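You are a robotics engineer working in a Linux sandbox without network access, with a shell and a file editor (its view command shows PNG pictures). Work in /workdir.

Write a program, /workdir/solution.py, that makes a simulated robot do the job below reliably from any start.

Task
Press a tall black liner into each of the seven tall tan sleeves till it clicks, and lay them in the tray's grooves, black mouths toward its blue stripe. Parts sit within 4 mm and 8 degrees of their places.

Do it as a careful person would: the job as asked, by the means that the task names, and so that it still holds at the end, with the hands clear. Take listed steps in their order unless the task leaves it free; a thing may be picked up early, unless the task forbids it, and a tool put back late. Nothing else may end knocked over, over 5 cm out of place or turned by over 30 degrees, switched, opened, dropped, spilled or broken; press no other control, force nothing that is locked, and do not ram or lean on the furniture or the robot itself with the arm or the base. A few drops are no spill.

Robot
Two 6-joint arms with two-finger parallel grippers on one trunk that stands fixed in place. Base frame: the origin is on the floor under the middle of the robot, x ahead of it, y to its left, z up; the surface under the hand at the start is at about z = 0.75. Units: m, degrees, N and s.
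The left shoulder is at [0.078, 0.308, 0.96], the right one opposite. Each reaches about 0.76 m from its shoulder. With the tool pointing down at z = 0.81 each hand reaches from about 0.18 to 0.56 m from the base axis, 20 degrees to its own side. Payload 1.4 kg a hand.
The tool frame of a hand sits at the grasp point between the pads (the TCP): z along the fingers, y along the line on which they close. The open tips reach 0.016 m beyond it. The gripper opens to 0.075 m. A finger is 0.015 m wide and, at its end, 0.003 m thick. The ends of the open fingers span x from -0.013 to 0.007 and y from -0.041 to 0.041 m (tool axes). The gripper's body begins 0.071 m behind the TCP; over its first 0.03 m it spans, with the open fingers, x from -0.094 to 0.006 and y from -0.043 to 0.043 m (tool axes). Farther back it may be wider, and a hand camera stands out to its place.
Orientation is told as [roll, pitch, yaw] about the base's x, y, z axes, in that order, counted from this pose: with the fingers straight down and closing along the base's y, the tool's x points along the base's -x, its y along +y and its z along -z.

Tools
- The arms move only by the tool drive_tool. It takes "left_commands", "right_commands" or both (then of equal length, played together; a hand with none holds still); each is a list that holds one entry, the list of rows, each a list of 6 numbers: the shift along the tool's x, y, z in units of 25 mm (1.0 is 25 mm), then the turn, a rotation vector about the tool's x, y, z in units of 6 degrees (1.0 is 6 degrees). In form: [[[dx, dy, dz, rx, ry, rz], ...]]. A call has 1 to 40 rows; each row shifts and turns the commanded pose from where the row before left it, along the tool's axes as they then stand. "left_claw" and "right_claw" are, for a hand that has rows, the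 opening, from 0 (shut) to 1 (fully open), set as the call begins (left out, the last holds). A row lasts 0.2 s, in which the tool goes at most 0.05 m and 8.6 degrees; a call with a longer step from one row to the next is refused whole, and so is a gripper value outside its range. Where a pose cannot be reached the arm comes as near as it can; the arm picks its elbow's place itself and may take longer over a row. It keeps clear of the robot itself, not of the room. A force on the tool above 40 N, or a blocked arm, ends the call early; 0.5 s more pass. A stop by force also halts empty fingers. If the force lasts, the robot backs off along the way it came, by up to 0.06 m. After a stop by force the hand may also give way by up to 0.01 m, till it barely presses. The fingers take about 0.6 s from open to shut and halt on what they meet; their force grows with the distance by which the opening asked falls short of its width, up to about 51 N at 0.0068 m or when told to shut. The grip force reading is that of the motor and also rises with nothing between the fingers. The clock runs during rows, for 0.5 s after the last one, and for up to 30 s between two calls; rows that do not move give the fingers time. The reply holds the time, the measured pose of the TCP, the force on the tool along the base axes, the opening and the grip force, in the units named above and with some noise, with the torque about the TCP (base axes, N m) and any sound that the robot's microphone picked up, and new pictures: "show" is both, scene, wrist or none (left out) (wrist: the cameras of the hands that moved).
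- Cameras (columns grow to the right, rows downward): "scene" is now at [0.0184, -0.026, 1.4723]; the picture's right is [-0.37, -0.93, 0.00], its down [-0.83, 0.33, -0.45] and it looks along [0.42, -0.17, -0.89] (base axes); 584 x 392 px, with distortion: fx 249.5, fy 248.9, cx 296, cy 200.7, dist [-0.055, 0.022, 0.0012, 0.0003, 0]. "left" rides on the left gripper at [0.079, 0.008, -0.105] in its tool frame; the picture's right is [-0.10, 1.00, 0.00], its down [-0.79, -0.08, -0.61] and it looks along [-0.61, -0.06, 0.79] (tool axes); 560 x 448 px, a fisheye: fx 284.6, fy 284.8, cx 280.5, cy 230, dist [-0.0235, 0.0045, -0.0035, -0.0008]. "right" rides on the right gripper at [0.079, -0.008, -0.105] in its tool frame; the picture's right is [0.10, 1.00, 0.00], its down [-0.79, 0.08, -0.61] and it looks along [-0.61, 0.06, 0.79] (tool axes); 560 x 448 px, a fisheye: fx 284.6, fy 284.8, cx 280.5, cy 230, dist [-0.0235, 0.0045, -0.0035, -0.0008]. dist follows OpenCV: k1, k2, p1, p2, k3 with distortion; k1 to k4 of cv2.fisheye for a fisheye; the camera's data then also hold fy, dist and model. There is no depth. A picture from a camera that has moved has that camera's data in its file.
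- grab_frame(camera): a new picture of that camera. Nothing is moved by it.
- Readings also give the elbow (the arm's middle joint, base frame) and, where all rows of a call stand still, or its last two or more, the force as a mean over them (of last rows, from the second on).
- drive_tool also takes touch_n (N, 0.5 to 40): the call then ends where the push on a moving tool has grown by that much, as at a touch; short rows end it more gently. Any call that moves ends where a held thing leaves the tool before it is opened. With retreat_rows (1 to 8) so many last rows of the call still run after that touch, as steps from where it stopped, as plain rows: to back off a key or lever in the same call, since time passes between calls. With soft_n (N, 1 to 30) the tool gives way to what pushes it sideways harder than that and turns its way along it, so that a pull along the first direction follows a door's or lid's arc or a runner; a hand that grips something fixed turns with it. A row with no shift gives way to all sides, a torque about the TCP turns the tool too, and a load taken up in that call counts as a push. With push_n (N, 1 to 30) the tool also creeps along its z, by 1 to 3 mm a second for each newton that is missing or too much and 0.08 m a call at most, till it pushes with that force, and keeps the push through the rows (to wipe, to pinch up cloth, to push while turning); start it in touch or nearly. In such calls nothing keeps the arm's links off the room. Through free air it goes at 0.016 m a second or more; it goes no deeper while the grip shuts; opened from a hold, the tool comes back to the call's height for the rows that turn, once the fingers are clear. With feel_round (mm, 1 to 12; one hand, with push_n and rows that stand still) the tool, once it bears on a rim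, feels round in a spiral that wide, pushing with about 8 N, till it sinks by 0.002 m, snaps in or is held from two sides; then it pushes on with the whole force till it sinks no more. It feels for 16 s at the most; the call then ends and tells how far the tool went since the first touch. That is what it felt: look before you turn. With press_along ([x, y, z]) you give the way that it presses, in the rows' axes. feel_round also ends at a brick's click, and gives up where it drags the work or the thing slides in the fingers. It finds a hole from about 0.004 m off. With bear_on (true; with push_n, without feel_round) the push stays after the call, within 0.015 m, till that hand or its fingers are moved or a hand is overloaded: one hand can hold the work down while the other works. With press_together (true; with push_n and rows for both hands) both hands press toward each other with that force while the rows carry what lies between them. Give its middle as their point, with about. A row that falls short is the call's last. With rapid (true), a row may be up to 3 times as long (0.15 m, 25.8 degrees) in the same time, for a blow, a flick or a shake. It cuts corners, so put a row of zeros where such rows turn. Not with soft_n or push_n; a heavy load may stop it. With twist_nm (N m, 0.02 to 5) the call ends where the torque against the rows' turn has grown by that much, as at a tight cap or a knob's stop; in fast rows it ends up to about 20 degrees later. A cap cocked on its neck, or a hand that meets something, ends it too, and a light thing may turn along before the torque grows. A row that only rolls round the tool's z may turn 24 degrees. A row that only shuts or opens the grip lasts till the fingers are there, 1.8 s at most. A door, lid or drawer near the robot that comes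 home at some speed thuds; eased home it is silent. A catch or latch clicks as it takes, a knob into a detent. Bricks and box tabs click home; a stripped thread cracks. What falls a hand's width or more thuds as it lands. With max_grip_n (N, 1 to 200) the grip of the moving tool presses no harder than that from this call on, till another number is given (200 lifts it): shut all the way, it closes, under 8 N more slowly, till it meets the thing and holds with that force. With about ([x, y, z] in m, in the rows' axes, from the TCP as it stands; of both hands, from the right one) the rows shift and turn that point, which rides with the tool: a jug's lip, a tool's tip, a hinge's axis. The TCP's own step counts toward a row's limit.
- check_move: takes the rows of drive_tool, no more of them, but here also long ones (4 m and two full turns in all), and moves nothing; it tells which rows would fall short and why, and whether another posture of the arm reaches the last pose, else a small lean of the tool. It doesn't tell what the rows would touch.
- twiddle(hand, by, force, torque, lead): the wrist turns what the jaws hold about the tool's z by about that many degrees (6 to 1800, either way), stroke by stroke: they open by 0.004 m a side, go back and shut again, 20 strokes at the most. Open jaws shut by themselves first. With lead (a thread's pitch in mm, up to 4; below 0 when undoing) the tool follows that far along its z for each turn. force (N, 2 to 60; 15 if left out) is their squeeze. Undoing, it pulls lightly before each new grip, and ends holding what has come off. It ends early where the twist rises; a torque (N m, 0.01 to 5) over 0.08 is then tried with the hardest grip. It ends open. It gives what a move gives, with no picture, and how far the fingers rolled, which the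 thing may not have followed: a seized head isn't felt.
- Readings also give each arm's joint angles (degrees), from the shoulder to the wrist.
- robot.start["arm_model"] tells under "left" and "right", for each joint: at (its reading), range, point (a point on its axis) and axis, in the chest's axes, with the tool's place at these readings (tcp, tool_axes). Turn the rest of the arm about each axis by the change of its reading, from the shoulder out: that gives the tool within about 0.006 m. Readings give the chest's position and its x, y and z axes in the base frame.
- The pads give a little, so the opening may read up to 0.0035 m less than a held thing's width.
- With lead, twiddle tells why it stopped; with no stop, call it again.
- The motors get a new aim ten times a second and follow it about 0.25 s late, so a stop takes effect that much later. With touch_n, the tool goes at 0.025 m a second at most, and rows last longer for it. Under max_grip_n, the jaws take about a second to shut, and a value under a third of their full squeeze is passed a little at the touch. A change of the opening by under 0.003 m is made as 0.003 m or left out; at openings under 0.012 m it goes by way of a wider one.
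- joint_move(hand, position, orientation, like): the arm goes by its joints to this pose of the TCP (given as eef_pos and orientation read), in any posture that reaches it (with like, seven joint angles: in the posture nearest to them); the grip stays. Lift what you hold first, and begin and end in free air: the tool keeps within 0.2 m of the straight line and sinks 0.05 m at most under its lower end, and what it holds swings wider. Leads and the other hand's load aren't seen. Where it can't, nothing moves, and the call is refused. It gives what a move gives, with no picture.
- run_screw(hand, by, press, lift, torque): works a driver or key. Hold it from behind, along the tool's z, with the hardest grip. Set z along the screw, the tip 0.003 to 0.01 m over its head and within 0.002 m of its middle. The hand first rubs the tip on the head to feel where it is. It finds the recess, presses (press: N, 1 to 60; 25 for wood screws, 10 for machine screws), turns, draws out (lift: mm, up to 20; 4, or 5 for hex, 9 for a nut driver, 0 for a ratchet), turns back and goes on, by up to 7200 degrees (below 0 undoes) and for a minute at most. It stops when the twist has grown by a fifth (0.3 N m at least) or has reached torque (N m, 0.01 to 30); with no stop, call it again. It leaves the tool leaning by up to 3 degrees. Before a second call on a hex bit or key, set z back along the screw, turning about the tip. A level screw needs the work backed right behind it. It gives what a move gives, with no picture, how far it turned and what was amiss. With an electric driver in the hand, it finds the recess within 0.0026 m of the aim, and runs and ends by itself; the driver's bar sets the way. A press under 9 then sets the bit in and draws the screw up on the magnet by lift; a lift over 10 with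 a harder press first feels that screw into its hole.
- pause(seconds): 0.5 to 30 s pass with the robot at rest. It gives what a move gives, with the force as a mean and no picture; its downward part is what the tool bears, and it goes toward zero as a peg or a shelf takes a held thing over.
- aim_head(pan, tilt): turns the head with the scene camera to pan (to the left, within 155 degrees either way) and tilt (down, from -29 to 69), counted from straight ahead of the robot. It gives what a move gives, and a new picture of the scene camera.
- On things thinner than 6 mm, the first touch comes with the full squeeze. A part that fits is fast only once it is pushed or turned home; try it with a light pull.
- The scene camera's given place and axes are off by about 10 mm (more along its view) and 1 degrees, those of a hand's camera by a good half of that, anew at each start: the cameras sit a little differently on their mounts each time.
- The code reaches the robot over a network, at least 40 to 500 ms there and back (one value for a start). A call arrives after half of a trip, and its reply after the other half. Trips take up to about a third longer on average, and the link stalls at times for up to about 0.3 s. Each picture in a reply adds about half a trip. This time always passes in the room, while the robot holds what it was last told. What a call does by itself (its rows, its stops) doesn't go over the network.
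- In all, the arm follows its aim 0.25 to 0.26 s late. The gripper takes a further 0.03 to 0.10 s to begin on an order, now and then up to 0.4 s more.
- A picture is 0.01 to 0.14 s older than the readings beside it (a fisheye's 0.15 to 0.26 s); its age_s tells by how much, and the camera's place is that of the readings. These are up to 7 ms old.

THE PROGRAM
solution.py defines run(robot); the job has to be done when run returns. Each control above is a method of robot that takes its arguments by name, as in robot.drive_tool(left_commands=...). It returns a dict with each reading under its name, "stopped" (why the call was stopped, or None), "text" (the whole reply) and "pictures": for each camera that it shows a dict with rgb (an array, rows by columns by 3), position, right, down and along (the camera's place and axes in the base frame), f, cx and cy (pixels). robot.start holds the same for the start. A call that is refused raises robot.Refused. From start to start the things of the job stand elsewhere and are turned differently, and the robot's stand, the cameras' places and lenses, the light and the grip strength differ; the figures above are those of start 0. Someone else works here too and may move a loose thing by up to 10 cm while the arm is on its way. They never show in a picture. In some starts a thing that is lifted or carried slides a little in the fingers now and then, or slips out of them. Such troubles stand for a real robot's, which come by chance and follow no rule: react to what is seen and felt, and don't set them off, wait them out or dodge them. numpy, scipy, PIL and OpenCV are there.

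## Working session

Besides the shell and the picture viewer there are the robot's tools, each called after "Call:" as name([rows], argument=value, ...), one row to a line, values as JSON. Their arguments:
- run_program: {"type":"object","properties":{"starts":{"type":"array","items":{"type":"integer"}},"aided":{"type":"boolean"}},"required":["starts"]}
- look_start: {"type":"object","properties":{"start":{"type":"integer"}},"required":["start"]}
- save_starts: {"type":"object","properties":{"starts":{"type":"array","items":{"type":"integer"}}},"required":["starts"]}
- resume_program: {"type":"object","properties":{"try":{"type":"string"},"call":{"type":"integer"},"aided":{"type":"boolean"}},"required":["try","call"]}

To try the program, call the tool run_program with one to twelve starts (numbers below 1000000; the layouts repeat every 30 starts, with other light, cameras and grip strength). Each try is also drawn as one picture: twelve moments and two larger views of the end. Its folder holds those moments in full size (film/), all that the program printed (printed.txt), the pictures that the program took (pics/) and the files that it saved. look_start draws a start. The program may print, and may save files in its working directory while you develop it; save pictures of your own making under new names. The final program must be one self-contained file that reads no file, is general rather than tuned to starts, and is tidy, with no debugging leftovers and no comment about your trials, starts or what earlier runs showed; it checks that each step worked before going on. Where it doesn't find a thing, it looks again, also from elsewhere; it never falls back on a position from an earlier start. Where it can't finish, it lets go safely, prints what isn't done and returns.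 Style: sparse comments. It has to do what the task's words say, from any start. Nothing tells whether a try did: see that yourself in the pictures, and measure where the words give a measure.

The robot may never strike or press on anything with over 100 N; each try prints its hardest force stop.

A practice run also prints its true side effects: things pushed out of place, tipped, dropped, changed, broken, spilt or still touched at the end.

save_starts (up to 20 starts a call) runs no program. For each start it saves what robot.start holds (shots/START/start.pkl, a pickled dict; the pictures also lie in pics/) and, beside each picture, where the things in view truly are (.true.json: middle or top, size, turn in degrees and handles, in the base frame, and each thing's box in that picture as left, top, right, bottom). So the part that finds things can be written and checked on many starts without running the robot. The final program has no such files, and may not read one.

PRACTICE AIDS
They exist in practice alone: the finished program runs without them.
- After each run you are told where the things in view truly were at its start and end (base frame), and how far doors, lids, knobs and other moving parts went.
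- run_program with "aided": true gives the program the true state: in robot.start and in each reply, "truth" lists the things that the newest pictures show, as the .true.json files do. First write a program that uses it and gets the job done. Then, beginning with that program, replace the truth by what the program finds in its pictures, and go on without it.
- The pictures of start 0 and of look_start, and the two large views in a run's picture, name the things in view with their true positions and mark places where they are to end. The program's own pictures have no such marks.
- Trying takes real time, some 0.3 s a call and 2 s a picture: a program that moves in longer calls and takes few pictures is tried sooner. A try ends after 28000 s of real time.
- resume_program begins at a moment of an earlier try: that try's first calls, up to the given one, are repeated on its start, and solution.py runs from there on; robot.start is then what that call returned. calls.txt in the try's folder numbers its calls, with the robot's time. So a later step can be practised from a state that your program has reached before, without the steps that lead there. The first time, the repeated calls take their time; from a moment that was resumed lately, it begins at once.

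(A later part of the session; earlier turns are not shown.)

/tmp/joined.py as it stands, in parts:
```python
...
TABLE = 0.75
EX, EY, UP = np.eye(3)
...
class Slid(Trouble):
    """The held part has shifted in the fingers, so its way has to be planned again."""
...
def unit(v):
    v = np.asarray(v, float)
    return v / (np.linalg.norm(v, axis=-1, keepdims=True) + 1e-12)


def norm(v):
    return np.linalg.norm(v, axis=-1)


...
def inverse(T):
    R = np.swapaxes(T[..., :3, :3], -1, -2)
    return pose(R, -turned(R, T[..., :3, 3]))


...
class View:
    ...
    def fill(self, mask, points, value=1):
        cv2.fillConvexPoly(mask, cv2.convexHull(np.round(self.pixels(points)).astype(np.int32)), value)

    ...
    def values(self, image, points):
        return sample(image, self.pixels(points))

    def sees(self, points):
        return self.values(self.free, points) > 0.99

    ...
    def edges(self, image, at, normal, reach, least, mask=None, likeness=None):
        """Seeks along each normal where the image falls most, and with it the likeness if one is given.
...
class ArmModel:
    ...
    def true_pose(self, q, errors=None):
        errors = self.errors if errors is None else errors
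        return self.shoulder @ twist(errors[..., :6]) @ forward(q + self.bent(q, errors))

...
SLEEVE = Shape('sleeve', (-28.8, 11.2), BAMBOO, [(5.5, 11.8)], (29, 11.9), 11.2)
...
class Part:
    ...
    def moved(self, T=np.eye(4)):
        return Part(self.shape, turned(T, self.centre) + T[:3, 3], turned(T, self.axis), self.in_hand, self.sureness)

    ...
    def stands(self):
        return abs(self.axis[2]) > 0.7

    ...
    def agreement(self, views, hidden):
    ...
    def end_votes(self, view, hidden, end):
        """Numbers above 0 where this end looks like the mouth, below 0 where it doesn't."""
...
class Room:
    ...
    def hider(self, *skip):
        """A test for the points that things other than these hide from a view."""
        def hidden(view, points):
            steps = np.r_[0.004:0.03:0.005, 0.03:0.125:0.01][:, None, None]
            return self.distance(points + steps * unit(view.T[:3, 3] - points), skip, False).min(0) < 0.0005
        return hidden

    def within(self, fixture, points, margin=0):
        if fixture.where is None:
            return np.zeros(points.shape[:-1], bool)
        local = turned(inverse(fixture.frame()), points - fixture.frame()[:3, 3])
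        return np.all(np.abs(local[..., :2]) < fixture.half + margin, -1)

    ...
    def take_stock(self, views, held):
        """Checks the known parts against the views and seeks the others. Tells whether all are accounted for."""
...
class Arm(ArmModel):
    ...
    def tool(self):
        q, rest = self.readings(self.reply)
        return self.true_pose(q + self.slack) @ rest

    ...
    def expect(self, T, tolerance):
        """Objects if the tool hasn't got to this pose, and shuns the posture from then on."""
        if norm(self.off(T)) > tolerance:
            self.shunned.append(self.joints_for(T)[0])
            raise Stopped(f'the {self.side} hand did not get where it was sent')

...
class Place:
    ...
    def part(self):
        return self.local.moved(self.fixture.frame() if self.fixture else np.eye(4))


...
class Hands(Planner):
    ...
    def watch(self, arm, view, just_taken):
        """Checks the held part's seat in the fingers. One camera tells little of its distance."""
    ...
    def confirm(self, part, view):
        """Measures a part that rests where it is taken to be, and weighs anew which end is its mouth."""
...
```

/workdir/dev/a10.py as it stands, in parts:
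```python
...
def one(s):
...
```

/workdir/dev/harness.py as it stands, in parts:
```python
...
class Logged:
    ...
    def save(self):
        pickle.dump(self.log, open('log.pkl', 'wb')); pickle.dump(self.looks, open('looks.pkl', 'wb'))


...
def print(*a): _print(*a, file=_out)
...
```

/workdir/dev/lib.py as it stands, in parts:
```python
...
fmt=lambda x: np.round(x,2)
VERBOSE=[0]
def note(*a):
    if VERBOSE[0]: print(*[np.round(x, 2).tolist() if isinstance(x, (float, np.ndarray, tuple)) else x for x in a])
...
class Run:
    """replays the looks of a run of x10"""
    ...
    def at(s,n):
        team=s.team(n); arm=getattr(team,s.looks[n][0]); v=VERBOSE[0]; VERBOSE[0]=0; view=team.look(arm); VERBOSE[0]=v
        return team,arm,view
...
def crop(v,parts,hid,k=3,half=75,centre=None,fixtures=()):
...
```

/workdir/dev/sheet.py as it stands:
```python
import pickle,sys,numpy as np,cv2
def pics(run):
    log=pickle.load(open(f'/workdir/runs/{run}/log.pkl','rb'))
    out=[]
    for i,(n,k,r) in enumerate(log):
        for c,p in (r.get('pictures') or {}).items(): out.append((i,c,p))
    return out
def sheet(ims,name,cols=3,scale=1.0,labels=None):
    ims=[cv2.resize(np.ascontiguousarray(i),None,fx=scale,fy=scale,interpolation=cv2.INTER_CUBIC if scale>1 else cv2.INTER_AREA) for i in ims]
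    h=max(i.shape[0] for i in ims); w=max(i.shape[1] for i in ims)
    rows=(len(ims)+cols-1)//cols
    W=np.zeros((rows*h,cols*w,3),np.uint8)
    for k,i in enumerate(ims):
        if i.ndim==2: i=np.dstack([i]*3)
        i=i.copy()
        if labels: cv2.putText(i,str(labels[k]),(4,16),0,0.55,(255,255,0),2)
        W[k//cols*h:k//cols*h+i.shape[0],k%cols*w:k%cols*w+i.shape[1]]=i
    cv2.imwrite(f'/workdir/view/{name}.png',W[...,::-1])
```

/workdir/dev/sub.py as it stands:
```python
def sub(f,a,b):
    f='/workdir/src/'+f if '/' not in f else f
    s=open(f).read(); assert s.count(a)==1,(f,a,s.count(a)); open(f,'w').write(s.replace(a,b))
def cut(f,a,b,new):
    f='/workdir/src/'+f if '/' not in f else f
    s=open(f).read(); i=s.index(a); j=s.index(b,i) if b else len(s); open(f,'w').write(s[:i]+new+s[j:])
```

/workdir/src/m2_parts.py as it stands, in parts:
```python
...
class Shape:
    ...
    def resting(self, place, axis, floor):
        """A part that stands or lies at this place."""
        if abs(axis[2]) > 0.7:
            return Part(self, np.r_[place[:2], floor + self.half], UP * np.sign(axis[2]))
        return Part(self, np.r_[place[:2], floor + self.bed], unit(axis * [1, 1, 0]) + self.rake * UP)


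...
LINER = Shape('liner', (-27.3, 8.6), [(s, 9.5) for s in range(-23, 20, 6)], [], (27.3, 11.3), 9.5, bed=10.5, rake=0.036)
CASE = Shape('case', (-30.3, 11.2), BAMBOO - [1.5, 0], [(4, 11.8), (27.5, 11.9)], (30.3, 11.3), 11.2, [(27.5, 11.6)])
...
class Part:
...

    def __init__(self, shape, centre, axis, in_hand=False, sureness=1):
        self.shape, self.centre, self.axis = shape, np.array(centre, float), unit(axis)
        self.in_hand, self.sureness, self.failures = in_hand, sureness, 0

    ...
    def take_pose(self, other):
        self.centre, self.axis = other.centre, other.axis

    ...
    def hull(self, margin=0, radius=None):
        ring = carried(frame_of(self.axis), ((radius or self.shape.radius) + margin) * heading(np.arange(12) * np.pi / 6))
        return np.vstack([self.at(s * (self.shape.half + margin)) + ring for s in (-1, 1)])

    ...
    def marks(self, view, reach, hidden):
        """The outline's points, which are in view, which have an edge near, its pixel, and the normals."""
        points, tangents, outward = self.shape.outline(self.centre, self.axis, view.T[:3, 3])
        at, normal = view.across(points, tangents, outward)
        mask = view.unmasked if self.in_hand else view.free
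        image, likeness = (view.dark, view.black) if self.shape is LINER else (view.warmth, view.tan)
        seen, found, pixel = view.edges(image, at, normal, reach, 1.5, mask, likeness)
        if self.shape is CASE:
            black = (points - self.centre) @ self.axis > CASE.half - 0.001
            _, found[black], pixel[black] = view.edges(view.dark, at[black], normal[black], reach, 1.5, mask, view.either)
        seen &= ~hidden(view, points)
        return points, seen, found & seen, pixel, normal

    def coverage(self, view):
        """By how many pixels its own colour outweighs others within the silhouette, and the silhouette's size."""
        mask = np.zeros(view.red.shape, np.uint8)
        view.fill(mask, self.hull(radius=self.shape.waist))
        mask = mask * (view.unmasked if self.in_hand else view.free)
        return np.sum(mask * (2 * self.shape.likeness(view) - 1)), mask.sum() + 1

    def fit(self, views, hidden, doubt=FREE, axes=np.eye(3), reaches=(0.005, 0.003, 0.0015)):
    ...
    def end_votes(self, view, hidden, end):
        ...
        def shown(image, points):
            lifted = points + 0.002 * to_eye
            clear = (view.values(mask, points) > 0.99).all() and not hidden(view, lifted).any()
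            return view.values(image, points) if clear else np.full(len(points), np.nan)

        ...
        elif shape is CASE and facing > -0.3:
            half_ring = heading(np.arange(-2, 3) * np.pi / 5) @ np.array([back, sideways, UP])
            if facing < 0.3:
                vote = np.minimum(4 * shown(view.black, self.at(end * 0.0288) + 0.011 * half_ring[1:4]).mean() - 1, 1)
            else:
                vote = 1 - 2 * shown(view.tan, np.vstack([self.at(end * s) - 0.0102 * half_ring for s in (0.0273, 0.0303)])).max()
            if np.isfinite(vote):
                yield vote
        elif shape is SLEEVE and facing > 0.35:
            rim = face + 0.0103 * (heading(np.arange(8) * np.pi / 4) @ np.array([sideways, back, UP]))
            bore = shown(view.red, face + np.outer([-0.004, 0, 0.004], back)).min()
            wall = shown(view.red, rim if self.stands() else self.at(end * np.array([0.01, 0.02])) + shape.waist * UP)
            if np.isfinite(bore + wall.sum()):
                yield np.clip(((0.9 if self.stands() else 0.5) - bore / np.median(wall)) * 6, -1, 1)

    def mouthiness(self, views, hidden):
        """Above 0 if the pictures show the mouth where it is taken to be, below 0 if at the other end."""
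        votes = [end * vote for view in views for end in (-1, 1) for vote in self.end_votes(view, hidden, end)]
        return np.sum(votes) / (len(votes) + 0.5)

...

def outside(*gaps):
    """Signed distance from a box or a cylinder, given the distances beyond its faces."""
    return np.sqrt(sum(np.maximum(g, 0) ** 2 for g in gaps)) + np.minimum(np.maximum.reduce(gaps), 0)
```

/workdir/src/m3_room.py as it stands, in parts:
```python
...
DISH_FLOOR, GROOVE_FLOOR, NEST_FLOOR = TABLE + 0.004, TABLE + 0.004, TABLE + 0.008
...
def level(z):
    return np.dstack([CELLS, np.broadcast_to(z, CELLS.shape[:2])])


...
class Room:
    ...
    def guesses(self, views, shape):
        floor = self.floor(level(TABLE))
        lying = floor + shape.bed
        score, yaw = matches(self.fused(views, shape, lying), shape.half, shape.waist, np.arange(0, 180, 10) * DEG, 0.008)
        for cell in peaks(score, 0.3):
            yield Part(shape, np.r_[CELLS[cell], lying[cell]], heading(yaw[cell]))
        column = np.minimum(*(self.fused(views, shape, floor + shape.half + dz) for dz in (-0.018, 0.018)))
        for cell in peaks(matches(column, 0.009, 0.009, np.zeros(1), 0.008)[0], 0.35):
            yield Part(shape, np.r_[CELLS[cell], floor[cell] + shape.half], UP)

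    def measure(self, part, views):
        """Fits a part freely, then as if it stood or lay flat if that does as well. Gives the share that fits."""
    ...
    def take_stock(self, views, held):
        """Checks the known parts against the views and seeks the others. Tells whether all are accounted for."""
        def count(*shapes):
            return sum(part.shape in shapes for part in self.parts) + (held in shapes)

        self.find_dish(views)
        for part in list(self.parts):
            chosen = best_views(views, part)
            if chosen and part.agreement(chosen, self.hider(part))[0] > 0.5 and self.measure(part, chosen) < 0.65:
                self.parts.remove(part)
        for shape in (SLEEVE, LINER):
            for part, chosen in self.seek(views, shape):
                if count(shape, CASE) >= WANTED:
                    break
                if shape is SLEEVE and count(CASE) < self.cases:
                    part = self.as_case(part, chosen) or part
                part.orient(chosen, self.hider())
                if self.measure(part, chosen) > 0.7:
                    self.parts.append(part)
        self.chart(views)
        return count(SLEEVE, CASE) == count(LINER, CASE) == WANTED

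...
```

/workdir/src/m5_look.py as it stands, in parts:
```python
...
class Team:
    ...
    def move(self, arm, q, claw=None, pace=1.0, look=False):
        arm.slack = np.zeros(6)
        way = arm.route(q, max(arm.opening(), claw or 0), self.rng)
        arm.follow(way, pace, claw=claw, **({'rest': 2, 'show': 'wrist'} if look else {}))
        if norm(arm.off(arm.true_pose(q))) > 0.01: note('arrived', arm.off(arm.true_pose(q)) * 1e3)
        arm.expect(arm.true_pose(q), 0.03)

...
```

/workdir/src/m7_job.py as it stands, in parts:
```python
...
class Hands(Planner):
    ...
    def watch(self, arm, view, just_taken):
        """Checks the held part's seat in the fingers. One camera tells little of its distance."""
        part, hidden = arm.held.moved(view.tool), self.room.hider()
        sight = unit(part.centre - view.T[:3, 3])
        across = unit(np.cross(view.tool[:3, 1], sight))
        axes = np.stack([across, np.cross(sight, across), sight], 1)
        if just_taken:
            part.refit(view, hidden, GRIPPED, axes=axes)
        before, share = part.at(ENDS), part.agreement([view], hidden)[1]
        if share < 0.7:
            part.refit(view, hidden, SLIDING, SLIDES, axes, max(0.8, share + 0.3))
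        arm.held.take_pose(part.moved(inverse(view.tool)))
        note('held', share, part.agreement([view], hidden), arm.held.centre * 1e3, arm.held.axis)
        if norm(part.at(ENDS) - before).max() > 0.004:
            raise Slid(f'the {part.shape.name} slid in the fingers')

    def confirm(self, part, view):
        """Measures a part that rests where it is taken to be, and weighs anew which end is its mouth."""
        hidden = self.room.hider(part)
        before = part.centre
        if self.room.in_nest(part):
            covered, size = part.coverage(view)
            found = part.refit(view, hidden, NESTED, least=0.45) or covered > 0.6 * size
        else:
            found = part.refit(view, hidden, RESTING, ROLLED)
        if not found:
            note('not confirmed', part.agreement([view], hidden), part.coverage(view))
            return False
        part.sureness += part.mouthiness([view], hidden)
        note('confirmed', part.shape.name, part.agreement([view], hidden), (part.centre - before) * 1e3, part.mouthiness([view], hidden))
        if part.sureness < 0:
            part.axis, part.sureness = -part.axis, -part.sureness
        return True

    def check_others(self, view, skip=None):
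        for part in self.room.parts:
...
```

View /workdir/view/a.png

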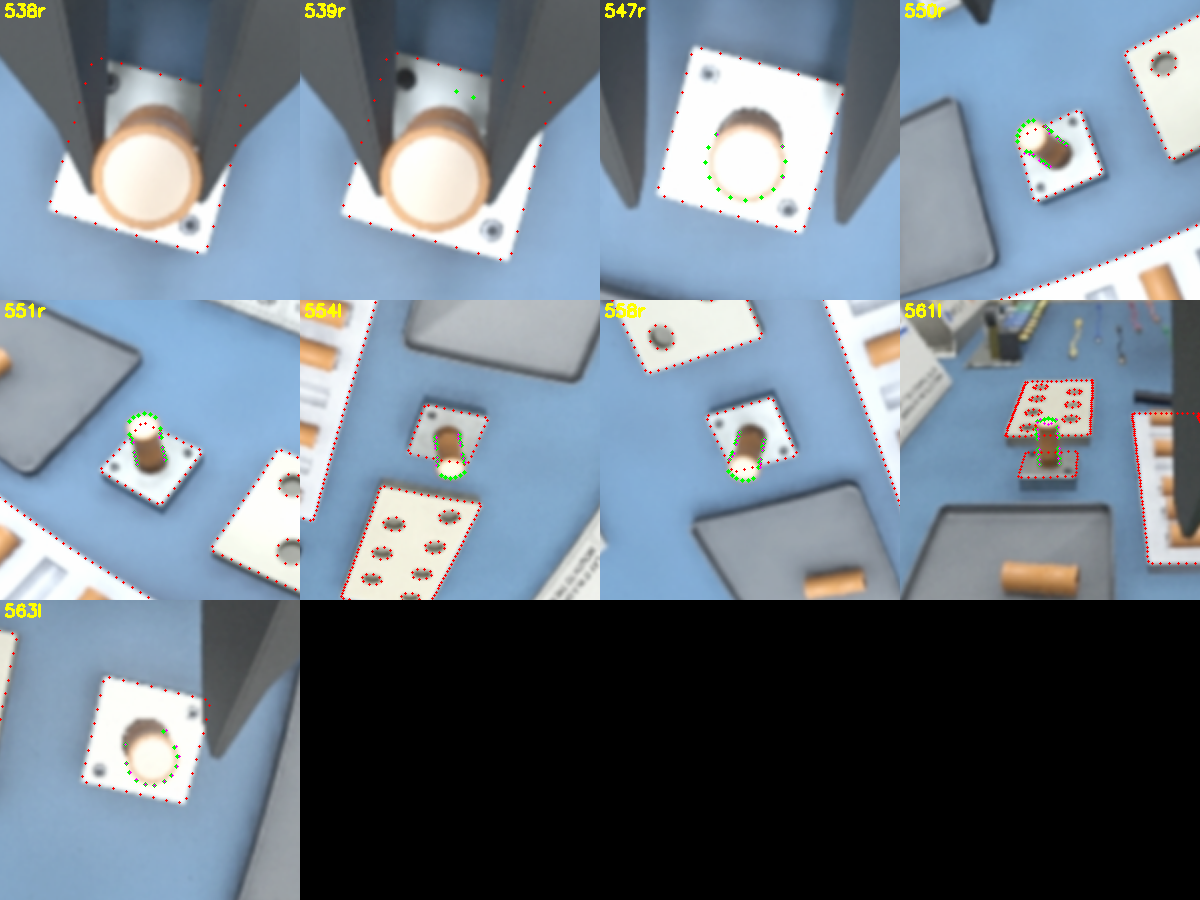

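```bash
cd /workdir/dev; cat > _t.py <<'EOF'
from lib import *
R=Run('030_start1019'); ims=[];L=[]
for n in [k for k in sorted(R.looks) if k in(528,530,572,587,589,595) or 549<k<571][:20]:
    team,arm,v=R.at(n); room=team.room
    ps=[p for p in room.parts if p.shape is SLEEVE and not p.stands()]
    for p in ps:
        if v.sees(p.centre[None])[0] and len(ims)<15:
            hid=room.hider(p); votes=[[round(float(x),2) for x in p.end_votes(v,hid,e)] for e in(-1,1)]
            im=crop(v,[],hid,3,40,p.centre).copy(); ims.append(im); L.append(f'{n}{arm.side[0]} {votes}')
            print(n,fmt(p.centre),fmt(p.axis),fmt(p.sureness),votes,fmt(unit(v.T[:3,3]-p.centre)@p.axis))
sheet(ims,'a',5,1,L)
EOF
OMP_NUM_THREADS=1 python _t.py
```

```text
528 [0.42 0.15 0.77] [ 0.99 -0.12  0.  ] 0.0 [[], []] -0.45
528 [0.3  0.26 0.76] [-0.5  -0.87  0.  ] 0.0 [[], []] -0.29
530 [0.42 0.15 0.77] [ 0.99 -0.12  0.  ] 0.0 [[1.0], []] -0.91
530 [0.3  0.26 0.76] [-0.5  -0.87 -0.01] 0.0 [[], [0.83]] 0.88
550 [0.42 0.15 0.77] [ 0.99 -0.12  0.  ] 0.0 [[], []] -0.28
551 [0.42 0.15 0.77] [ 0.99 -0.12  0.  ] 0.0 [[], []] -0.24
553 [0.42 0.15 0.77] [ 0.99 -0.12  0.  ] 0.0 [[1.0], []] -0.5
554 [0.42 0.15 0.77] [ 0.99 -0.12  0.  ] 0.0 [[], []] -0.28
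558 [0.42 0.15 0.77] [ 0.99 -0.11 -0.  ] 0.0 [[], []] -0.17
561 [0.42 0.15 0.77] [ 0.99 -0.11 -0.  ] 0.0 [[], []] -0.19
563 [0.42 0.15 0.77] [ 0.99 -0.11 -0.  ] 0.0 [[], []] -0.05
566 [0.42 0.15 0.77] [ 0.99 -0.11  0.  ] 0.0 [[], []] 0.07
567 [0.42 0.15 0.77] [ 0.99 -0.11  0.  ] 0.0 [[], []] 0.13
569 [0.42 0.15 0.77] [ 0.99 -0.11  0.  ] 0.0 [[], []] -0.35
570 [0.42 0.15 0.77] [ 0.99 -0.11  0.  ] 0.0 [[], []] -0.31
```

View /workdir/view/a.png

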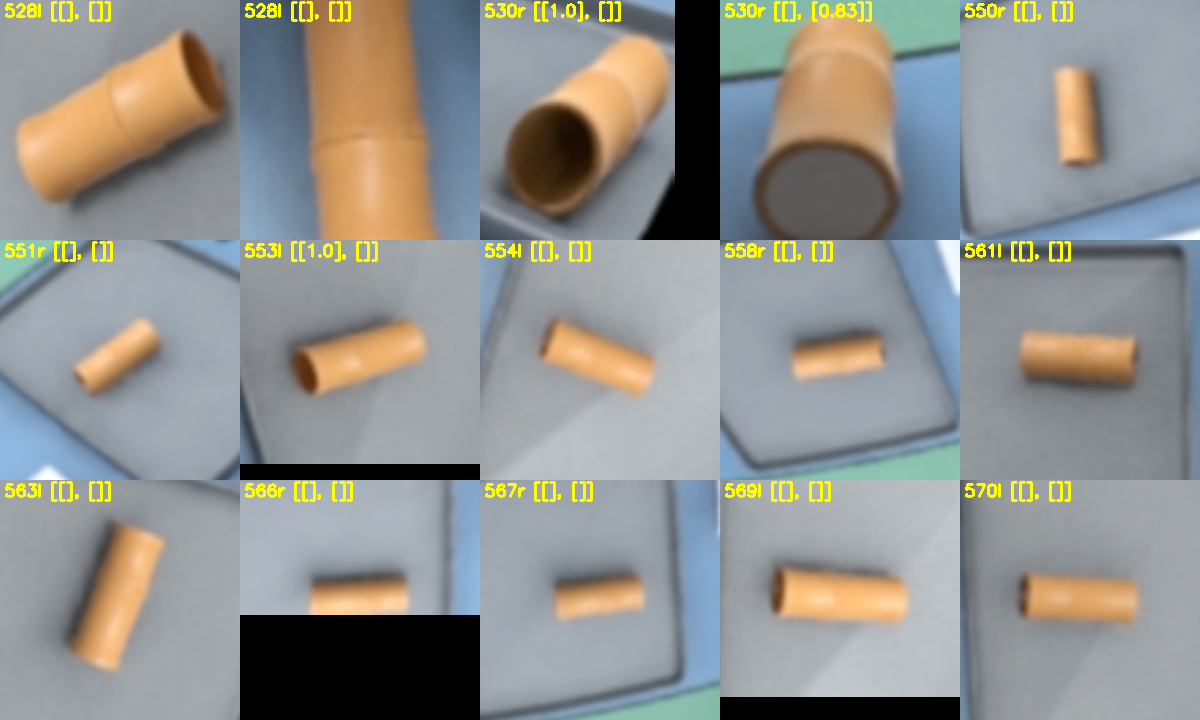

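```bash
cd /workdir/dev; cat > b6.py <<'EOF'
# colours of the sleeves' ends
from lib import *
rows=[]
for d in sorted(glob.glob(f'/workdir/runs/{sys.argv[1]}')):
    try: R=Run(d.split('/')[-1])
    except Exception: continue
    if R.start==1019: continue
    for n in sorted(R.looks)[::3]:
        st=R.looks[n][1]
        if not any(p[0]=='sleeve' for p in st['parts']): continue
        team,arm,v=R.at(n); room=team.room
        ps=[p for p in room.parts if p.shape is SLEEVE]+([arm.held.moved(v.tool)] if arm.held and arm.held.shape is SLEEVE else [])
        for p in ps:
            if not v.sees(p.centre[None])[0] and not p.in_hand: continue
            hid=room.hider(p)
            if not p.in_hand:
                if p.agreement([v],hid)[0]<.5: continue
                if room.within(room.dish,p.centre) and not p.stands() and p.axis[0]>0: p.axis=-p.axis
            for end in(-1,1):
                face=p.at(end*p.shape.half); e=unit(v.T[:3,3]-face); facing=end*p.axis@e
                if facing<.15: continue
                s=unit(np.cross(p.axis,e)); b=np.cross(s,p.axis)
                pts=face+np.array([[0,0],[.005,0],[-.005,0],[0,.004],[0,-.004]])@np.array([s,b])
                if (v.values(v.unmasked if p.in_hand else v.free,pts)<.99).any() or hid(v,pts+.002*e).any(): continue
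                rgb=v.values(v.rgb,pts); body=v.values(v.rgb,p.at(np.array([-.015,.015]))+.011*b).mean(0)
                rows.append([R.start,n,end,2 if p.in_hand else p.stands(),facing,norm(v.T[:3,3]-face),*rgb.ravel(),*body])
np.save(f'/tmp/b6_{sys.argv[2]}.npy',np.array(rows,float))
EOF
(OMP_NUM_THREADS=1 timeout 570 python b6.py '027_*' a &) ; OMP_NUM_THREADS=1 timeout 570 python b6.py '030_*' b; sleep 10; cat > _t.py <<'EOF'
import numpy as np
np.set_printoptions(suppress=True,precision=2,linewidth=200)
x=np.vstack([np.load(f'/tmp/b6_{k}.npy') for k in 'ab']); rgb=x[:,6:21].reshape(-1,5,3)
w=(rgb[...,0]-rgb[...,2])/(rgb[...,0]+8); f=np.median(w,1); width=x[:,4]*23*.285/x[:,5]
for kind in(0,1,2):
  for lo,hi in((0,5),(5,8),(8,12),(12,20),(20,999)):
    for end in(-1,1):
        m=(x[:,2]==end)&(x[:,3]==kind)&(width>lo)&(width<=hi)
        if m.sum(): print(kind,lo,end,m.sum(),np.percentile(f[m],[0,2,10,50,90,98,100]),np.percentile(np.median(rgb[m,:,0],1),[2,50,98]))
EOF
python _t.py
```

```text
0 0 -1 31 [0.02 0.05 0.17 0.23 0.26 0.31 0.39] [109.02 123.68 140.83]
0 0 1 81 [0.44 0.45 0.52 0.63 0.71 0.78 0.79] [ 54.27  84.39 128.17]
0 5 -1 26 [0.11 0.13 0.16 0.23 0.34 0.35 0.35] [103.48 120.87 162.09]
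0 5 1 91 [0.45 0.63 0.66 0.74 0.81 0.83 0.84] [ 44.65  66.9  117.07]
0 8 -1 4 [0.23 0.23 0.24 0.25 0.26 0.26 0.26] [109.45 120.5  144.47]
0 8 1 73 [0.67 0.68 0.73 0.79 0.83 0.84 0.85] [ 46.33  68.74 103.01]
0 12 1 64 [0.74 0.75 0.77 0.81 0.84 0.86 0.86] [ 52.09  73.99 100.43]
0 20 1 41 [0.67 0.67 0.69 0.73 0.8  0.82 0.82] [26.43 54.15 86.55]
1 0 1 31 [0.32 0.32 0.37 0.49 0.63 0.67 0.71] [ 88.16 120.04 162.77]
1 5 1 49 [0.4  0.47 0.59 0.68 0.77 0.8  0.83] [ 75.56  96.51 129.75]
1 8 1 156 [0.44 0.65 0.67 0.71 0.76 0.8  0.83] [ 60.22  89.07 113.83]
1 12 1 286 [0.47 0.65 0.68 0.71 0.75 0.78 0.82] [ 62.85  89.44 119.06]
1 20 1 365 [0.35 0.37 0.43 0.71 0.75 0.77 0.78] [ 62.16  91.37 162.13]
2 12 1 1 [0.68 0.68 0.68 0.68 0.68 0.68 0.68] [51.45 51.45 51.45]
2 20 1 129 [0.36 0.39 0.46 0.64 0.72 0.76 0.77] [ 45.36  92.54 140.  ]
```

```bash
cd /workdir/dev; for f in ../runs/030_*/out.txt; do grep -E '\] held|slid in' $f | grep -B2 -A1 'slid in' | grep -v '^--' | cut -c1-90 | sed "s/^/$(echo $f | cut -c18-21) /"; done; cat ../runs/03*/out.txt ../runs/027*/out.txt | grep '] held' | awk -F'[][,]' '{if ($5<0.45) print}' | cut -c1-50 | tr '\n' ';' | cut -c1-2500
```

```text
1009 [571] held 1.0 [0.55, 1.0] [-5.99, -0.08, 18.61] [0.71, 0.0, -0.71]
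1009 [573] held 0.67 [0.56, 1.0] [-2.77, -0.01, 20.12] [0.6, 0.01, -0.8]
1009 the sleeve slid in the fingers
1009 [574] held 0.89 [0.56, 0.89] [-2.77, -0.01, 20.12] [0.6, 0.01, -0.8]
1011 [32] held 1.0 [0.44, 1.0] [-3.19, 0.09, 22.21] [0.5, 0.0, -0.87]
1011 [50] held 0.5 [0.43, 0.83] [-7.51, 0.05, 15.93] [0.85, -0.0, -0.53]
1011 the liner slid in the fingers
1011 [52] held 0.58 [0.43, 0.58] [-7.51, 0.05, 15.93] [0.85, -0.0, -0.53]
1015 [314] held 0.72 [0.45, 0.72] [-7.62, -0.07, 13.13] [0.87, -0.0, -0.5]
1015 [346] held 0.69 [0.75, 1.0] [-5.5, 0.04, 29.3] [0.57, 0.01, -0.82]
1015 the case slid in the fingers
1015 [349] held 1.0 [0.75, 1.0] [-5.5, 0.04, 29.3] [0.57, 0.01, -0.82]
1015 [664] held 0.79 [0.48, 0.79] [-2.61, 0.14, 18.72] [0.79, 0.01, -0.61]
1015 [694] held 0.67 [0.71, 1.0] [-4.0, 0.1, 29.06] [0.57, 0.01, -0.82]
1015 the case slid in the fingers
1015 [696] held 0.9 [0.71, 0.9] [-4.0, 0.1, 29.06] [0.57, 0.01, -0.82]
1017 [273] held 0.79 [0.48, 0.79] [-6.07, 0.04, 16.49] [0.79, 0.0, -0.61]
1017 [305] held 0.17 [0.76, 0.81] [20.01, 0.04, 20.89] [-0.93, -0.01, -0.35]
1017 the case slid in the fingers
1017 [307] held 0.85 [0.76, 0.85] [20.01, 0.04, 20.89] [-0.93, -0.01, -0.35]
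1019 [140] held 0.86 [0.5, 0.86] [-7.76, 0.01, 14.64] [0.87, 0.0, -0.5]
1019 [170] held 0.33 [0.64, 1.0] [-1.13, -0.04, 25.69] [0.58, 0.0, -0.81]
1019 the case slid in the fingers
1019 [173] held 1.0 [0.64, 1.0] [-1.13, -0.04, 25.69] [0.58, 0.0, -0.81]
1020 [270] held 0.83 [0.67, 0.83] [-3.07, 0.04, 9.71] [0.94, -0.0, 0.33]
1020 [283] held 0.17 [0.56, 1.0] [-6.09, 0.0, 26.32] [0.6, -0.0, -0.8]
1020 the sleeve slid in the fingers
1020 [284] held 0.8 [0.62, 0.8] [-6.09, 0.0, 26.32] [0.6, -0.0, -0.8]
[76] held 0.29 [0.71, 0.29] [16.26, 0.0, 22.32] [-;[142] held 0.21 [0.39, 0.21] [-6.58, -0.0, 16.09] ;[615] held 0.06 [0.67, 0.06] [-8.75, -0.04, 25.68];[616] held 0.12 [0.67, 0.12] [-8.75, -0.04, 25.68];[728] held 0.43 [0.58, 0.43] [-7.89, -0.0, 9.42] [;[48] held 0.33 [0.44, 0.33] [-7.96, 0.0, 17.47] [0;[256] held 0.0 [0.46, 0.0] [-5.35, 0.0, 16.25] [0.;[258] held 0.0 [0.46, 0.0] [-5.35, 0.0, 16.25] [0.;[259] held 0.0 [0.46, 0.0] [-5.35, 0.0, 16.25] [0.;[145] held 0.23 [0.52, 0.23] [-5.26, -0.0, 18.06] ;[147] held 0.36 [0.52, 0.36] [-5.26, 0.0, 18.06] [;[148] held 0.32 [0.52, 0.32] [-5.26, 0.0, 18.06] [;[227] held 0.27 [0.42, 0.27] [-6.89, -0.0, 17.13] ;[175] held 0.15 [0.65, 0.15] [-10.48, 0.0, 24.93] ;[523] held 0.31 [0.44, 0.31] [-2.95, 0.0, 23.31] [;[524] held 0.25 [0.44, 0.25] [-2.95, 0.0, 23.31] [;[525] held 0.31 [0.44, 0.31] [-2.95, 0.0, 23.31] [;
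```

```bash
cd /workdir/dev; cat > _e.py <<'EOF'
from sub import *
cut('m2_parts.py',"        elif shape is SLEEVE and facing > 0.35:","def outside(",'''        elif shape is SLEEVE and facing > 0.2:
            spots = face + np.array([0 * back, 0.005 * sideways, -0.005 * sideways, 0.004 * back, -0.004 * back])
            brown = np.median(shown(view.warmth, spots) / (shown(view.red, spots) + 8))
            if np.isfinite(brown):
                yield np.clip((brown - 0.36) / 0.15, -1, 1)

    def orient(self, views, hidden):
        """Weighs anew which end is the mouth, and tells whether that has turned the part round."""
        votes = [end * vote for view in views for end in (-1, 1) for vote in self.end_votes(view, hidden, end)]
        sureness = self.sureness + np.sum(votes) / (len(votes) + 0.5)
        self.axis, self.sureness = self.axis * np.copysign(1, sureness), abs(sureness)
        return sureness < 0


''')
sub('m2_parts.py',"in_hand=False, sureness=1):","in_hand=False, sureness=0.0):")
sub('m2_parts.py',"""        if self.shape is CASE:
            black = (points - self.centre) @ self.axis > CASE.half - 0.001
            _, found[black], pixel[black] = view.edges(view.dark, at[black], normal[black], reach, 1.5, mask, view.either)
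""","""        along = (points - self.centre) @ self.axis
        collar = (self.shape is CASE) & (along > CASE.half - 0.001)
        pale = (self.shape is SLEEVE and self.axis[2] < -0.7) & (along < -0.028) & ~found
        for some, image, least, likeness in ((collar, view.dark, 1.5, view.either), (pale, view.red, 10, None)):
            if some.any():
                _, found[some], pixel[some] = view.edges(image, at[some], normal[some], reach, least, mask, likeness)
""")
sub('m2_parts.py',"""        view.fill(mask, self.hull(radius=self.shape.waist))
""","""        view.fill(mask, self.hull(radius=self.shape.waist))
        if self.shape is not LINER and (view.T[:3, 3] - self.centre) @ self.axis < -self.shape.half:
            view.fill(mask, self.hull()[:12], 0)
""")
sub('m3_room.py',"""        floor = self.floor(level(TABLE))
        lying""","""        if shape is SLEEVE:
            yield from (shape.resting(self.nest.where, axis, NEST_FLOOR) for axis in (UP, -UP))
        floor = self.floor(level(TABLE))
        lying""")
sub('m3_room.py',"""            if chosen and part.agreement(chosen, self.hider(part))[0] > 0.5 and self.measure(part, chosen) < 0.65:
                self.parts.remove(part)
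""","""            if chosen and part.agreement(chosen, self.hider(part))[0] > 0.5:
                if self.measure(part, chosen) < 0.65 or part.orient(chosen, self.hider(part)):
                    self.parts.remove(part)
""")
cut('m7_job.py',"        part.sureness += part.mouthiness([view], hidden)","        return True\n\n    def check_others","""        old = part.sureness
        flipped = part.orient([view], hidden)
        note('confirmed', part.shape.name, part.agreement([view], hidden), (part.centre - before) * 1e3, float(old), float(part.sureness), 'FLIPPED' * int(flipped))
""")
sub('m7_job.py',"""        arm.held.take_pose(part.moved(inverse(view.tool)))
        note('held', share, part.agreement([view], hidden), arm.held.centre * 1e3, arm.held.axis)
""","""        flipped = part.shape is SLEEVE and part.orient([view], hidden)
        arm.held.take_pose(part.moved(inverse(view.tool)))
        arm.held.sureness = part.sureness
        note('held', share, part.agreement([view], hidden), arm.held.centre * 1e3, arm.held.axis, float(part.sureness))
        if flipped:
            raise Slid('the sleeve is held the other way round')
""")
sub('m5_look.py',"arm.expect(arm.true_pose(q), 0.03)","arm.expect(arm.true_pose(q), 0.015)")
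EOF
python _e.py; grep -n "mouthiness\|sureness" ../src/*.py | cut -c1-170; cat a10.py
```

```text
../src/m2_parts.py:61:    """axis points to the mouth; sureness tells how plainly the pictures have shown which end that is."""
../src/m2_parts.py:63:    def __init__(self, shape, centre, axis, in_hand=False, sureness=0.0):
../src/m2_parts.py:65:        self.in_hand, self.sureness, self.failures = in_hand, sureness, 0
../src/m2_parts.py:68:        return Part(self.shape, turned(T, self.centre) + T[:3, 3], turned(T, self.axis), self.in_hand, self.sureness)
../src/m2_parts.py:200:        sureness = self.sureness + np.sum(votes) / (len(votes) + 0.5)
../src/m2_parts.py:201:        self.axis, self.sureness = self.axis * np.copysign(1, sureness), abs(sureness)
../src/m2_parts.py:202:        return sureness < 0
../src/m7_job.py:39:        arm.held.sureness = part.sureness
../src/m7_job.py:40:        note('held', share, part.agreement([view], hidden), arm.held.centre * 1e3, arm.held.axis, float(part.sureness))
../src/m7_job.py:58:        old = part.sureness
../src/m7_job.py:60:        note('confirmed', part.shape.name, part.agreement([view], hidden), (part.centre - before) * 1e3, float(old), float(part.sureness), 'FLIPPED' *
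../src/m7_job.py:106:        arm.held = Part(part.shape, held.centre * [1, 0, 1], held.axis * level, True, part.sureness)
../src/m7_job.py:132:        part.sureness = arm.held.sureness
../src/m7_job.py:282:        part.sureness = 0.3
# survey against truth, all saved layouts, in parallel
from lib import *
from multiprocessing import Pool
def one(s):
    team,views,th=survey_of(f'023_start{s}'); room=team.room; room.parts=[]
    t=time.process_time(); ok=room.take_stock(views,None); t=time.process_time()-t
    T=to_true(room,th); rows=[]
    for p in room.parts:
        q=p.moved(T); u=min([u for u in th if 'tall' in u['name'] and ('liner' in u['name'])==(p.shape is LINER)],key=lambda u:norm(q.centre-u['centre']))
        ch=best_views(views,p); hid=room.hider(p)
        # single views, freely along the ray
        depth=[]
        for v in ch[:3]:
            r=p.moved(np.eye(4)); iv,sh=r.fit([v],hid,np.array([.02,.02,.02,.03,.03,.03]),reaches=(.002,.0015))
            if iv>.8: depth.append((r.centre-p.centre)@unit(v.T[:3,3]-p.centre)/norm(v.T[:3,3]-p.centre)*100)
        want=u['yaw']+(180 if p.shape is LINER else -90)
        ang=(np.degrees(np.arctan2(q.axis[1],q.axis[0]))-want+90)%180-90 if u['tilt']>45 else 0
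        rows.append([s,(p.shape is LINER)*2+(not p.stands()),*((q.centre-u['centre'])*1e3),ang,p.agreement(ch,hid)[1],p.sureness,np.mean(depth) if depth else np.nan])
    return ok,t,np.array(rows)
if __name__=='__main__':
    S=[2,3,4,5,6,8,9,10,11]
    R=Pool(5).map(one,S)
    print([r[0] for r in R],[round(r[1],1) for r in R])
    A=np.vstack([r[2] for r in R]); A=A[A[:,0]!=8]
    for k,n in((0,'standing sleeve'),(1,'lying sleeve'),(3,'lying liner')):
        B=A[A[:,1]==k]; print(n,len(B),'rms',np.sqrt((B[:,2:6]**2).mean(0)),'max',np.abs(B[:,2:6]).max(0),'share',fmt(B[:,6].mean()),fmt(B[:,6].min()),'sure',fmt(B[:,7].min()),'nearer %',fmt(np.nanmean(B[:,8])),fmt(np.nanstd(B[:,8])))
```

```bash
cd /workdir/dev; cat > _e.py <<'EOF'
from sub import *
sub('m2_parts.py',"self.axis * np.copysign(1, sureness), abs","-self.axis if sureness < 0 else self.axis, abs")
EOF
python _e.py; cat > _t.py <<'EOF'
from lib import *
R=Run('030_start1019')
ns=[n for n in sorted(R.looks) if 549<n<571][:6]
vs=[R.at(n)[2] for n in ns]; team=R.team(ns[-1]); room=team.room
print(room.take_stock(vs,None),[(p.shape.name[0],fmt(p.centre[:2]),fmt(p.axis),fmt(p.sureness)) for p in room.parts if p.shape is SLEEVE])
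VERBOSE[0]=1
for n in (530,547,572,589):
    team,arm,v=R.at(n); p=min(team.room.parts,key=lambda p:norm(p.centre[:2]-v.tool[:2,3])); p.sureness=0.; print(n,team.confirm(p,v),fmt(p.axis))
for n in (536,538):
    team,arm,v=R.at(n); arm.held.sureness=0.3
    try: team.watch(arm,v,False)
    except Trouble as t: print(t)
EOF
OMP_NUM_THREADS=1 python _t.py; OMP_NUM_THREADS=1 timeout 500 python a10.py
```

```text
True [('s', array([0.42, 0.15]), array([-0.99,  0.11, -0.  ]), np.float32(0.75)), ('s', array([ 0.43, -0.04]), array([-0., -0., -1.]), np.float32(0.86))]
confirmed sleeve [1.0, 0.93] [-0.97, -0.4, 0.24] 0.0 0.67 FLIPPED
530 True [0.49 0.87 0.02]
not confirmed [0.6, 0.25] [-1103.1800537109375, 1282.0]
547 False [0. 0. 1.]
confirmed sleeve [1.0, 0.93] [-0.66, 0.09, -0.16] 0.0 0.67 FLIPPED
572 True [-0.99  0.11  0.01]
confirmed sleeve [1.0, 0.9] [-1.39, 0.29, 0.21] 0.0 0.67 FLIPPED
589 True [0.49 0.87 0.01]
held 0.36 [0.45, 0.5] [-11.38, -0.12, 23.96] [-0.7, -0.0, 0.72] 0.37
the sleeve is held the other way round
held 1.0 [0.5, 0.18] [-11.57, -0.11, 24.24] [-0.7, -0.0, 0.72] 0.37
the sleeve is held the other way round
[True, True, True, True, True, True, True, True, True] [2.5, 2.5, 2.7, 2.5, 2.6, 2.7, 2.9, 2.7, 2.5]
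standing sleeve 40 rms [0.63 0.72 0.36 0.  ] max [1.32 1.36 0.68 0.  ] share 0.99 0.96 sure 0.86 nearer % 0.75 0.53
lying sleeve 16 rms [0.42 0.55 0.28 0.38] max [0.93 1.04 0.68 0.79] share 0.95 0.87 sure 0.67 nearer % -0.91 0.6
lying liner 56 rms [ 0.58  0.52  0.49 19.18] max [ 1.47  1.45  0.85 82.85] share 0.94 0.76 sure 0.18 nearer % -1.01 0.6
```

```bash
cd /workdir/dev; cat > _t.py <<'EOF'
from a10 import *
for s in (2,3,4,5,6,9,10,11):
    ok,t,A=one(s)
    for r in A:
        if abs(r[5])>4 or r[7]<.45: print(fmt(r))
EOF
OMP_NUM_THREADS=1 python _t.py
```

```text
[ 2.    3.   -0.06  0.89 -0.59 -0.21  0.93  0.4  -0.79]
[ 2.    3.    0.41  0.42 -0.32  0.35  1.    0.35 -1.43]
[ 2.    3.    0.48  0.99 -0.34  0.24  0.98  0.39 -2.12]
[ 2.    3.    0.59  0.61 -0.44  0.13  0.9   0.33 -1.51]
[ 2.    3.   -1.03  0.18 -0.44  0.12  0.94  0.42 -1.14]
[ 2.    3.   -0.27  0.27 -0.37  0.02  0.85  0.27 -1.35]
[ 3.    3.   -0.25  0.62  0.35 82.85  0.95  0.73 -0.07]
[ 3.    3.   -0.3   0.08 -0.39  0.15  0.98  0.35 -0.04]
[ 3.    3.    0.98  0.32 -0.24  0.88  0.95  0.38 -0.41]
[ 3.    3.    0.6   0.47 -0.33 -0.28  0.96  0.3  -0.31]
[ 3.    3.    0.27 -0.17 -0.37  1.25  0.9   0.45  0.12]
[ 4.    3.    0.08  0.12 -0.37  0.46  0.99  0.41 -0.98]
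[ 4.    3.   -0.81  0.35 -0.55 -0.35  0.99  0.33 -0.68]
[ 4.    3.   -0.24  1.19 -0.75  0.44  0.94  0.31 -0.07]
[ 4.    3.   -1.01 -0.41 -0.43  1.    0.92  0.41 -2.21]
[ 4.    3.   -0.44  0.3  -0.54  1.31  0.94  0.3  -1.12]
[ 4.    3.    0.17  0.21 -0.5  -0.35  0.88  0.41 -0.96]
[ 5.    3.    0.59  0.05 -0.49 -0.52  0.97  0.41 -1.51]
[ 5.    3.    0.07  0.55  0.34 82.76  0.97  0.39 -1.52]
[ 5.    3.   -0.75  0.17 -0.41 -0.42  1.    0.32 -1.18]
[ 5.    3.   -0.13  0.46  0.3  82.72  1.    0.34 -1.54]
[ 5.    3.   -0.96 -0.53 -0.66  0.42  0.91  0.29 -0.94]
[ 6.    3.    0.77  0.15 -0.42 -0.07  0.97  0.4  -0.76]
[ 6.    3.   -0.26  0.2  -0.68 -0.64  0.95  0.42 -1.33]
[ 6.    3.   -0.    0.27 -0.63 -0.63  0.94  0.28 -1.64]
[ 6.    3.   -0.24 -0.33 -0.51 -0.09  0.95  0.44 -1.73]
[ 6.    3.   -1.01  0.07 -0.62 -1.5   0.87  0.25 -1.05]
[ 9.    3.    0.22  0.02 -0.31  0.04  0.91  0.36 -0.67]
[10.    3.    1.13  0.15 -0.59  0.05  0.96  0.43 -0.99]
[10.    3.    0.28  1.   -0.81 -0.89  0.95  0.26 -1.67]
[10.    3.   -0.96  0.02 -0.44 -1.4   1.    0.18 -2.01]
[10.    3.    0.27  0.05 -0.52  0.46  0.96  0.34 -1.05]
[10.    3.   -0.47  1.05 -0.62 -2.03  0.89  0.2  -1.28]
[10.    3.   -1.07  1.45 -0.7   2.07  0.77  0.28 -0.46]
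[10.    3.   -1.47  0.47 -0.46  3.22  0.76  0.36 -0.89]
[11.    3.   -0.8   0.11 -0.49 -0.29  1.    0.44 -1.49]
[11.    3.    0.36  0.66 -0.74 -0.94  0.96  0.4  -2.24]
[11.    3.    0.17  0.1  -0.31  0.37  0.96  0.34 -1.1 ]
[11.    3.    0.29  0.06 -0.27  0.67  0.89  0.35 -1.45]
[11.    3.   -0.04  0.53 -0.54 -0.79  0.95  0.4  -1.82]
```

```bash
cd /workdir/dev; for f in ../runs/030_*/out.txt ../runs/027_*/out.txt; do grep -E '\] (held|entry|fetch)|did not go in' $f | grep -B9 'did not go in' | grep -E 'fetch|entry|did not' | tail -5 | cut -c1-170 | sed "s/^/$(echo $f | cut -c18-21) /"; done; for f in ../runs/030_*/out.txt ../runs/027_*/out.txt; do grep -A1 -E '\] entry' <(grep -E '\] (entry|fetch)' $f) | grep -c entry; done | tr '\n' ' '
```

```text
1009 [112] fetch 4.35 right liner [376.77, -265.68, 760.79] [0.16, 0.99, 0.03] grip [-0.87, -0.0, -0.5] [10.86, 0.0, -3.3] 0.02 [11.82, 36.62, 17.62, 50.21, -23.58, 113.83]
1009 [128] entry [-3.93, -0.49, 4.16] [-3.06, 2.73, 0.57] [5.72, 1.11, -5.98] [2.44, 0.69, -7.27] [1.96, 1.1, -8.02]
1009 [136] entry [-3.26, -0.27, 4.31] [-2.92, -0.21, -2.98] [4.79, 0.37, -7.09] [1.86, 2.03, -6.88] [1.5, 1.49, -7.97]
1009 [145] entry [-3.94, 0.15, 4.74] [-3.73, 0.58, -4.13] [5.37, 1.81, -5.76] [1.94, 1.97, -7.29] [2.23, 2.4, -7.11]
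1009 the liner did not go in; looking again
1010 [508] fetch 3.65 right liner [533.2, -79.3, 760.8] [-0.93, -0.37, 0.05] grip [-0.79, -0.0, -0.62] [10.42, 0.0, -1.33] 0.02 [23.51, 48.18, 1.06, 5.78, 4.82, 3.25]
1010 [526] entry [-4.05, 0.66, 4.31] [-3.32, 0.55, -2.55] [6.21, 0.24, -5.42] [2.69, -0.8, -7.83] [1.41, -0.92, -8.77]
1010 [535] entry [-5.07, 0.4, 3.38] [-5.17, -0.26, -3.17] [4.1, -0.92, -5.27] [0.59, -1.34, -7.88] [-0.27, -1.6, -9.11]
1010 [544] entry [-4.04, -1.65, 4.49] [-4.33, -1.95, -2.64] [5.36, -1.18, -6.28] [1.98, -1.72, -7.83] [1.0, -1.48, -8.31]
1010 the liner did not go in; looking again
1011 [41] fetch 2.03 right liner [334.46, -355.44, 760.53] [-0.34, -0.94, 0.02] grip [-0.79, -0.0, -0.62] [10.42, 0.0, 15.67] 0.02 [-27.12, 23.74, 41.26, 30.64, 35.32, -101.46
1011 [60] entry [-4.04, 0.34, 4.84] [-3.45, -0.92, -2.74] [4.82, 0.61, -6.97] [0.23, -1.47, -7.89] [-0.76, -2.38, -8.26]
1011 [69] entry [-5.42, 1.05, 3.29] [-4.94, -0.29, -1.51] [3.83, 2.1, -7.74] [-1.09, -0.42, -9.24] [-1.36, -1.13, -10.71]
1011 [78] entry [-4.77, -1.08, 6.38] [-3.67, -0.54, -1.62] [5.55, 0.35, -6.67] [0.72, -1.41, -8.17] [0.05, -1.98, -9.01]
1011 the liner did not go in; looking again
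1016 [617] fetch 8.71 right liner [633.37, -376.12, 760.48] [-0.33, -0.94, 0.04] grip [-0.94, -0.0, -0.34] [15.4, 0.0, -3.12] 0.02 [-16.35, 69.12, -39.15, 45.01, 16.74, 90.69]
1016 [632] entry [-4.59, -0.06, 5.31] [-1.25, -1.25, -0.11] [5.19, -1.29, -6.79] [2.25, -1.37, -10.69] [3.37, -1.58, -11.11]
1016 [641] entry [-4.24, 1.04, 4.06] [-2.6, -0.81, -1.17] [3.82, -2.33, -6.86] [2.8, -0.98, -10.17] [2.93, -1.98, -11.43]
1016 [650] entry [-3.48, 0.09, 5.38] [-2.69, -0.89, -0.56] [4.82, -1.81, -5.58] [2.78, -1.06, -10.8] [3.27, -2.19, -11.4]
1016 the liner did not go in; looking again
18 17 17 14 14 14 15 17 14 14 15 14 14 14 14 17 15 14 14 18 14 17 16 14 sed: -e expression #1, char 8: unknown option to 's'
sed: -e expression #1, char 8: unknown option to 's'
sed: -e expression #1, char 8: unknown option to 's'
sed: -e expression #1, char 8: unknown option to 's'
sed: -e expression #1, char 8: unknown option to 's'
sed: -e expression #1, char 8: unknown option to 's'
sed: -e expression #1, char 8: unknown option to 's'
sed: -e expression #1, char 8: unknown option to 's'
sed: -e expression #1, char 8: unknown option to 's'
sed: -e expression #1, char 7: unknown option to 's'
sed: -e expression #1, char 7: unknown option to 's'
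sed: -e expression #1, char 7: unknown option to 's'
```

```bash
cd /workdir/dev; cat > b7.py <<'EOF'
# entries of liners by grip
import re,glob,sys,collections,numpy as np
S=collections.defaultdict(list)
for f in sum([glob.glob(f'/workdir/runs/{r}*/out.txt') for r in sys.argv[1:]],[]):
    key=None
    for l in open(f):
        m=re.search(r'fetch \S+ \w+ (\w+) .* grip (\[.*?\]) (\[.*?\])',l)
        if m:
            z,p=eval(m[2]),eval(m[3]); key=(m[1],round(np.degrees(np.arctan2(-z[0],-z[2]))/2)*2,round((p[2]+16*z[2])/8)*8); first=True
        m=re.search(r'entry .* (\[[^\[]*\])$',l)
        if m and first: S[key].append(eval(m[1])[2]); first=False
for k in sorted(S): print(k,len(S[k]),np.percentile(S[k],[0,25,50,75,90,100]).round(1))
EOF
python b7.py 026 027 030
```

```text
('liner', 16, 16) 1 [-2.1 -2.1 -2.1 -2.1 -2.1 -2.1]
('liner', 44, -8) 2 [-10.5  -9.8  -9.   -8.3  -7.8  -7.5]
('liner', 52, -8) 2 [-9.8 -9.6 -9.3 -9.  -8.9 -8.8]
('liner', 52, 8) 192 [-21.3 -18.6 -17.8 -16.6 -15.4   2.2]
('liner', 60, -8) 1 [-8. -8. -8. -8. -8. -8.]
('liner', 60, 8) 20 [-19.6 -18.7 -17.9 -16.7 -14.6  -8.4]
('liner', 70, -8) 2 [-12.5 -12.1 -11.8 -11.4 -11.2 -11.1]
('liner', 70, 8) 4 [-18.8 -18.7 -18.6 -18.4 -18.2 -18. ]
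('sleeve', 30, 8) 132 [-11.2  -9.6  -9.1  -8.3  -7.1   0.7]
('sleeve', 44, 8) 44 [-11.   -9.8  -9.3  -8.3  -7.6  -6.8]
('sleeve', 44, 16) 42 [-12.8 -10.1  -9.1  -8.5  -7.8  -6.3]
('sleeve', 52, 16) 3 [-10.5 -10.2 -10.   -9.5  -9.3  -9.1]
```

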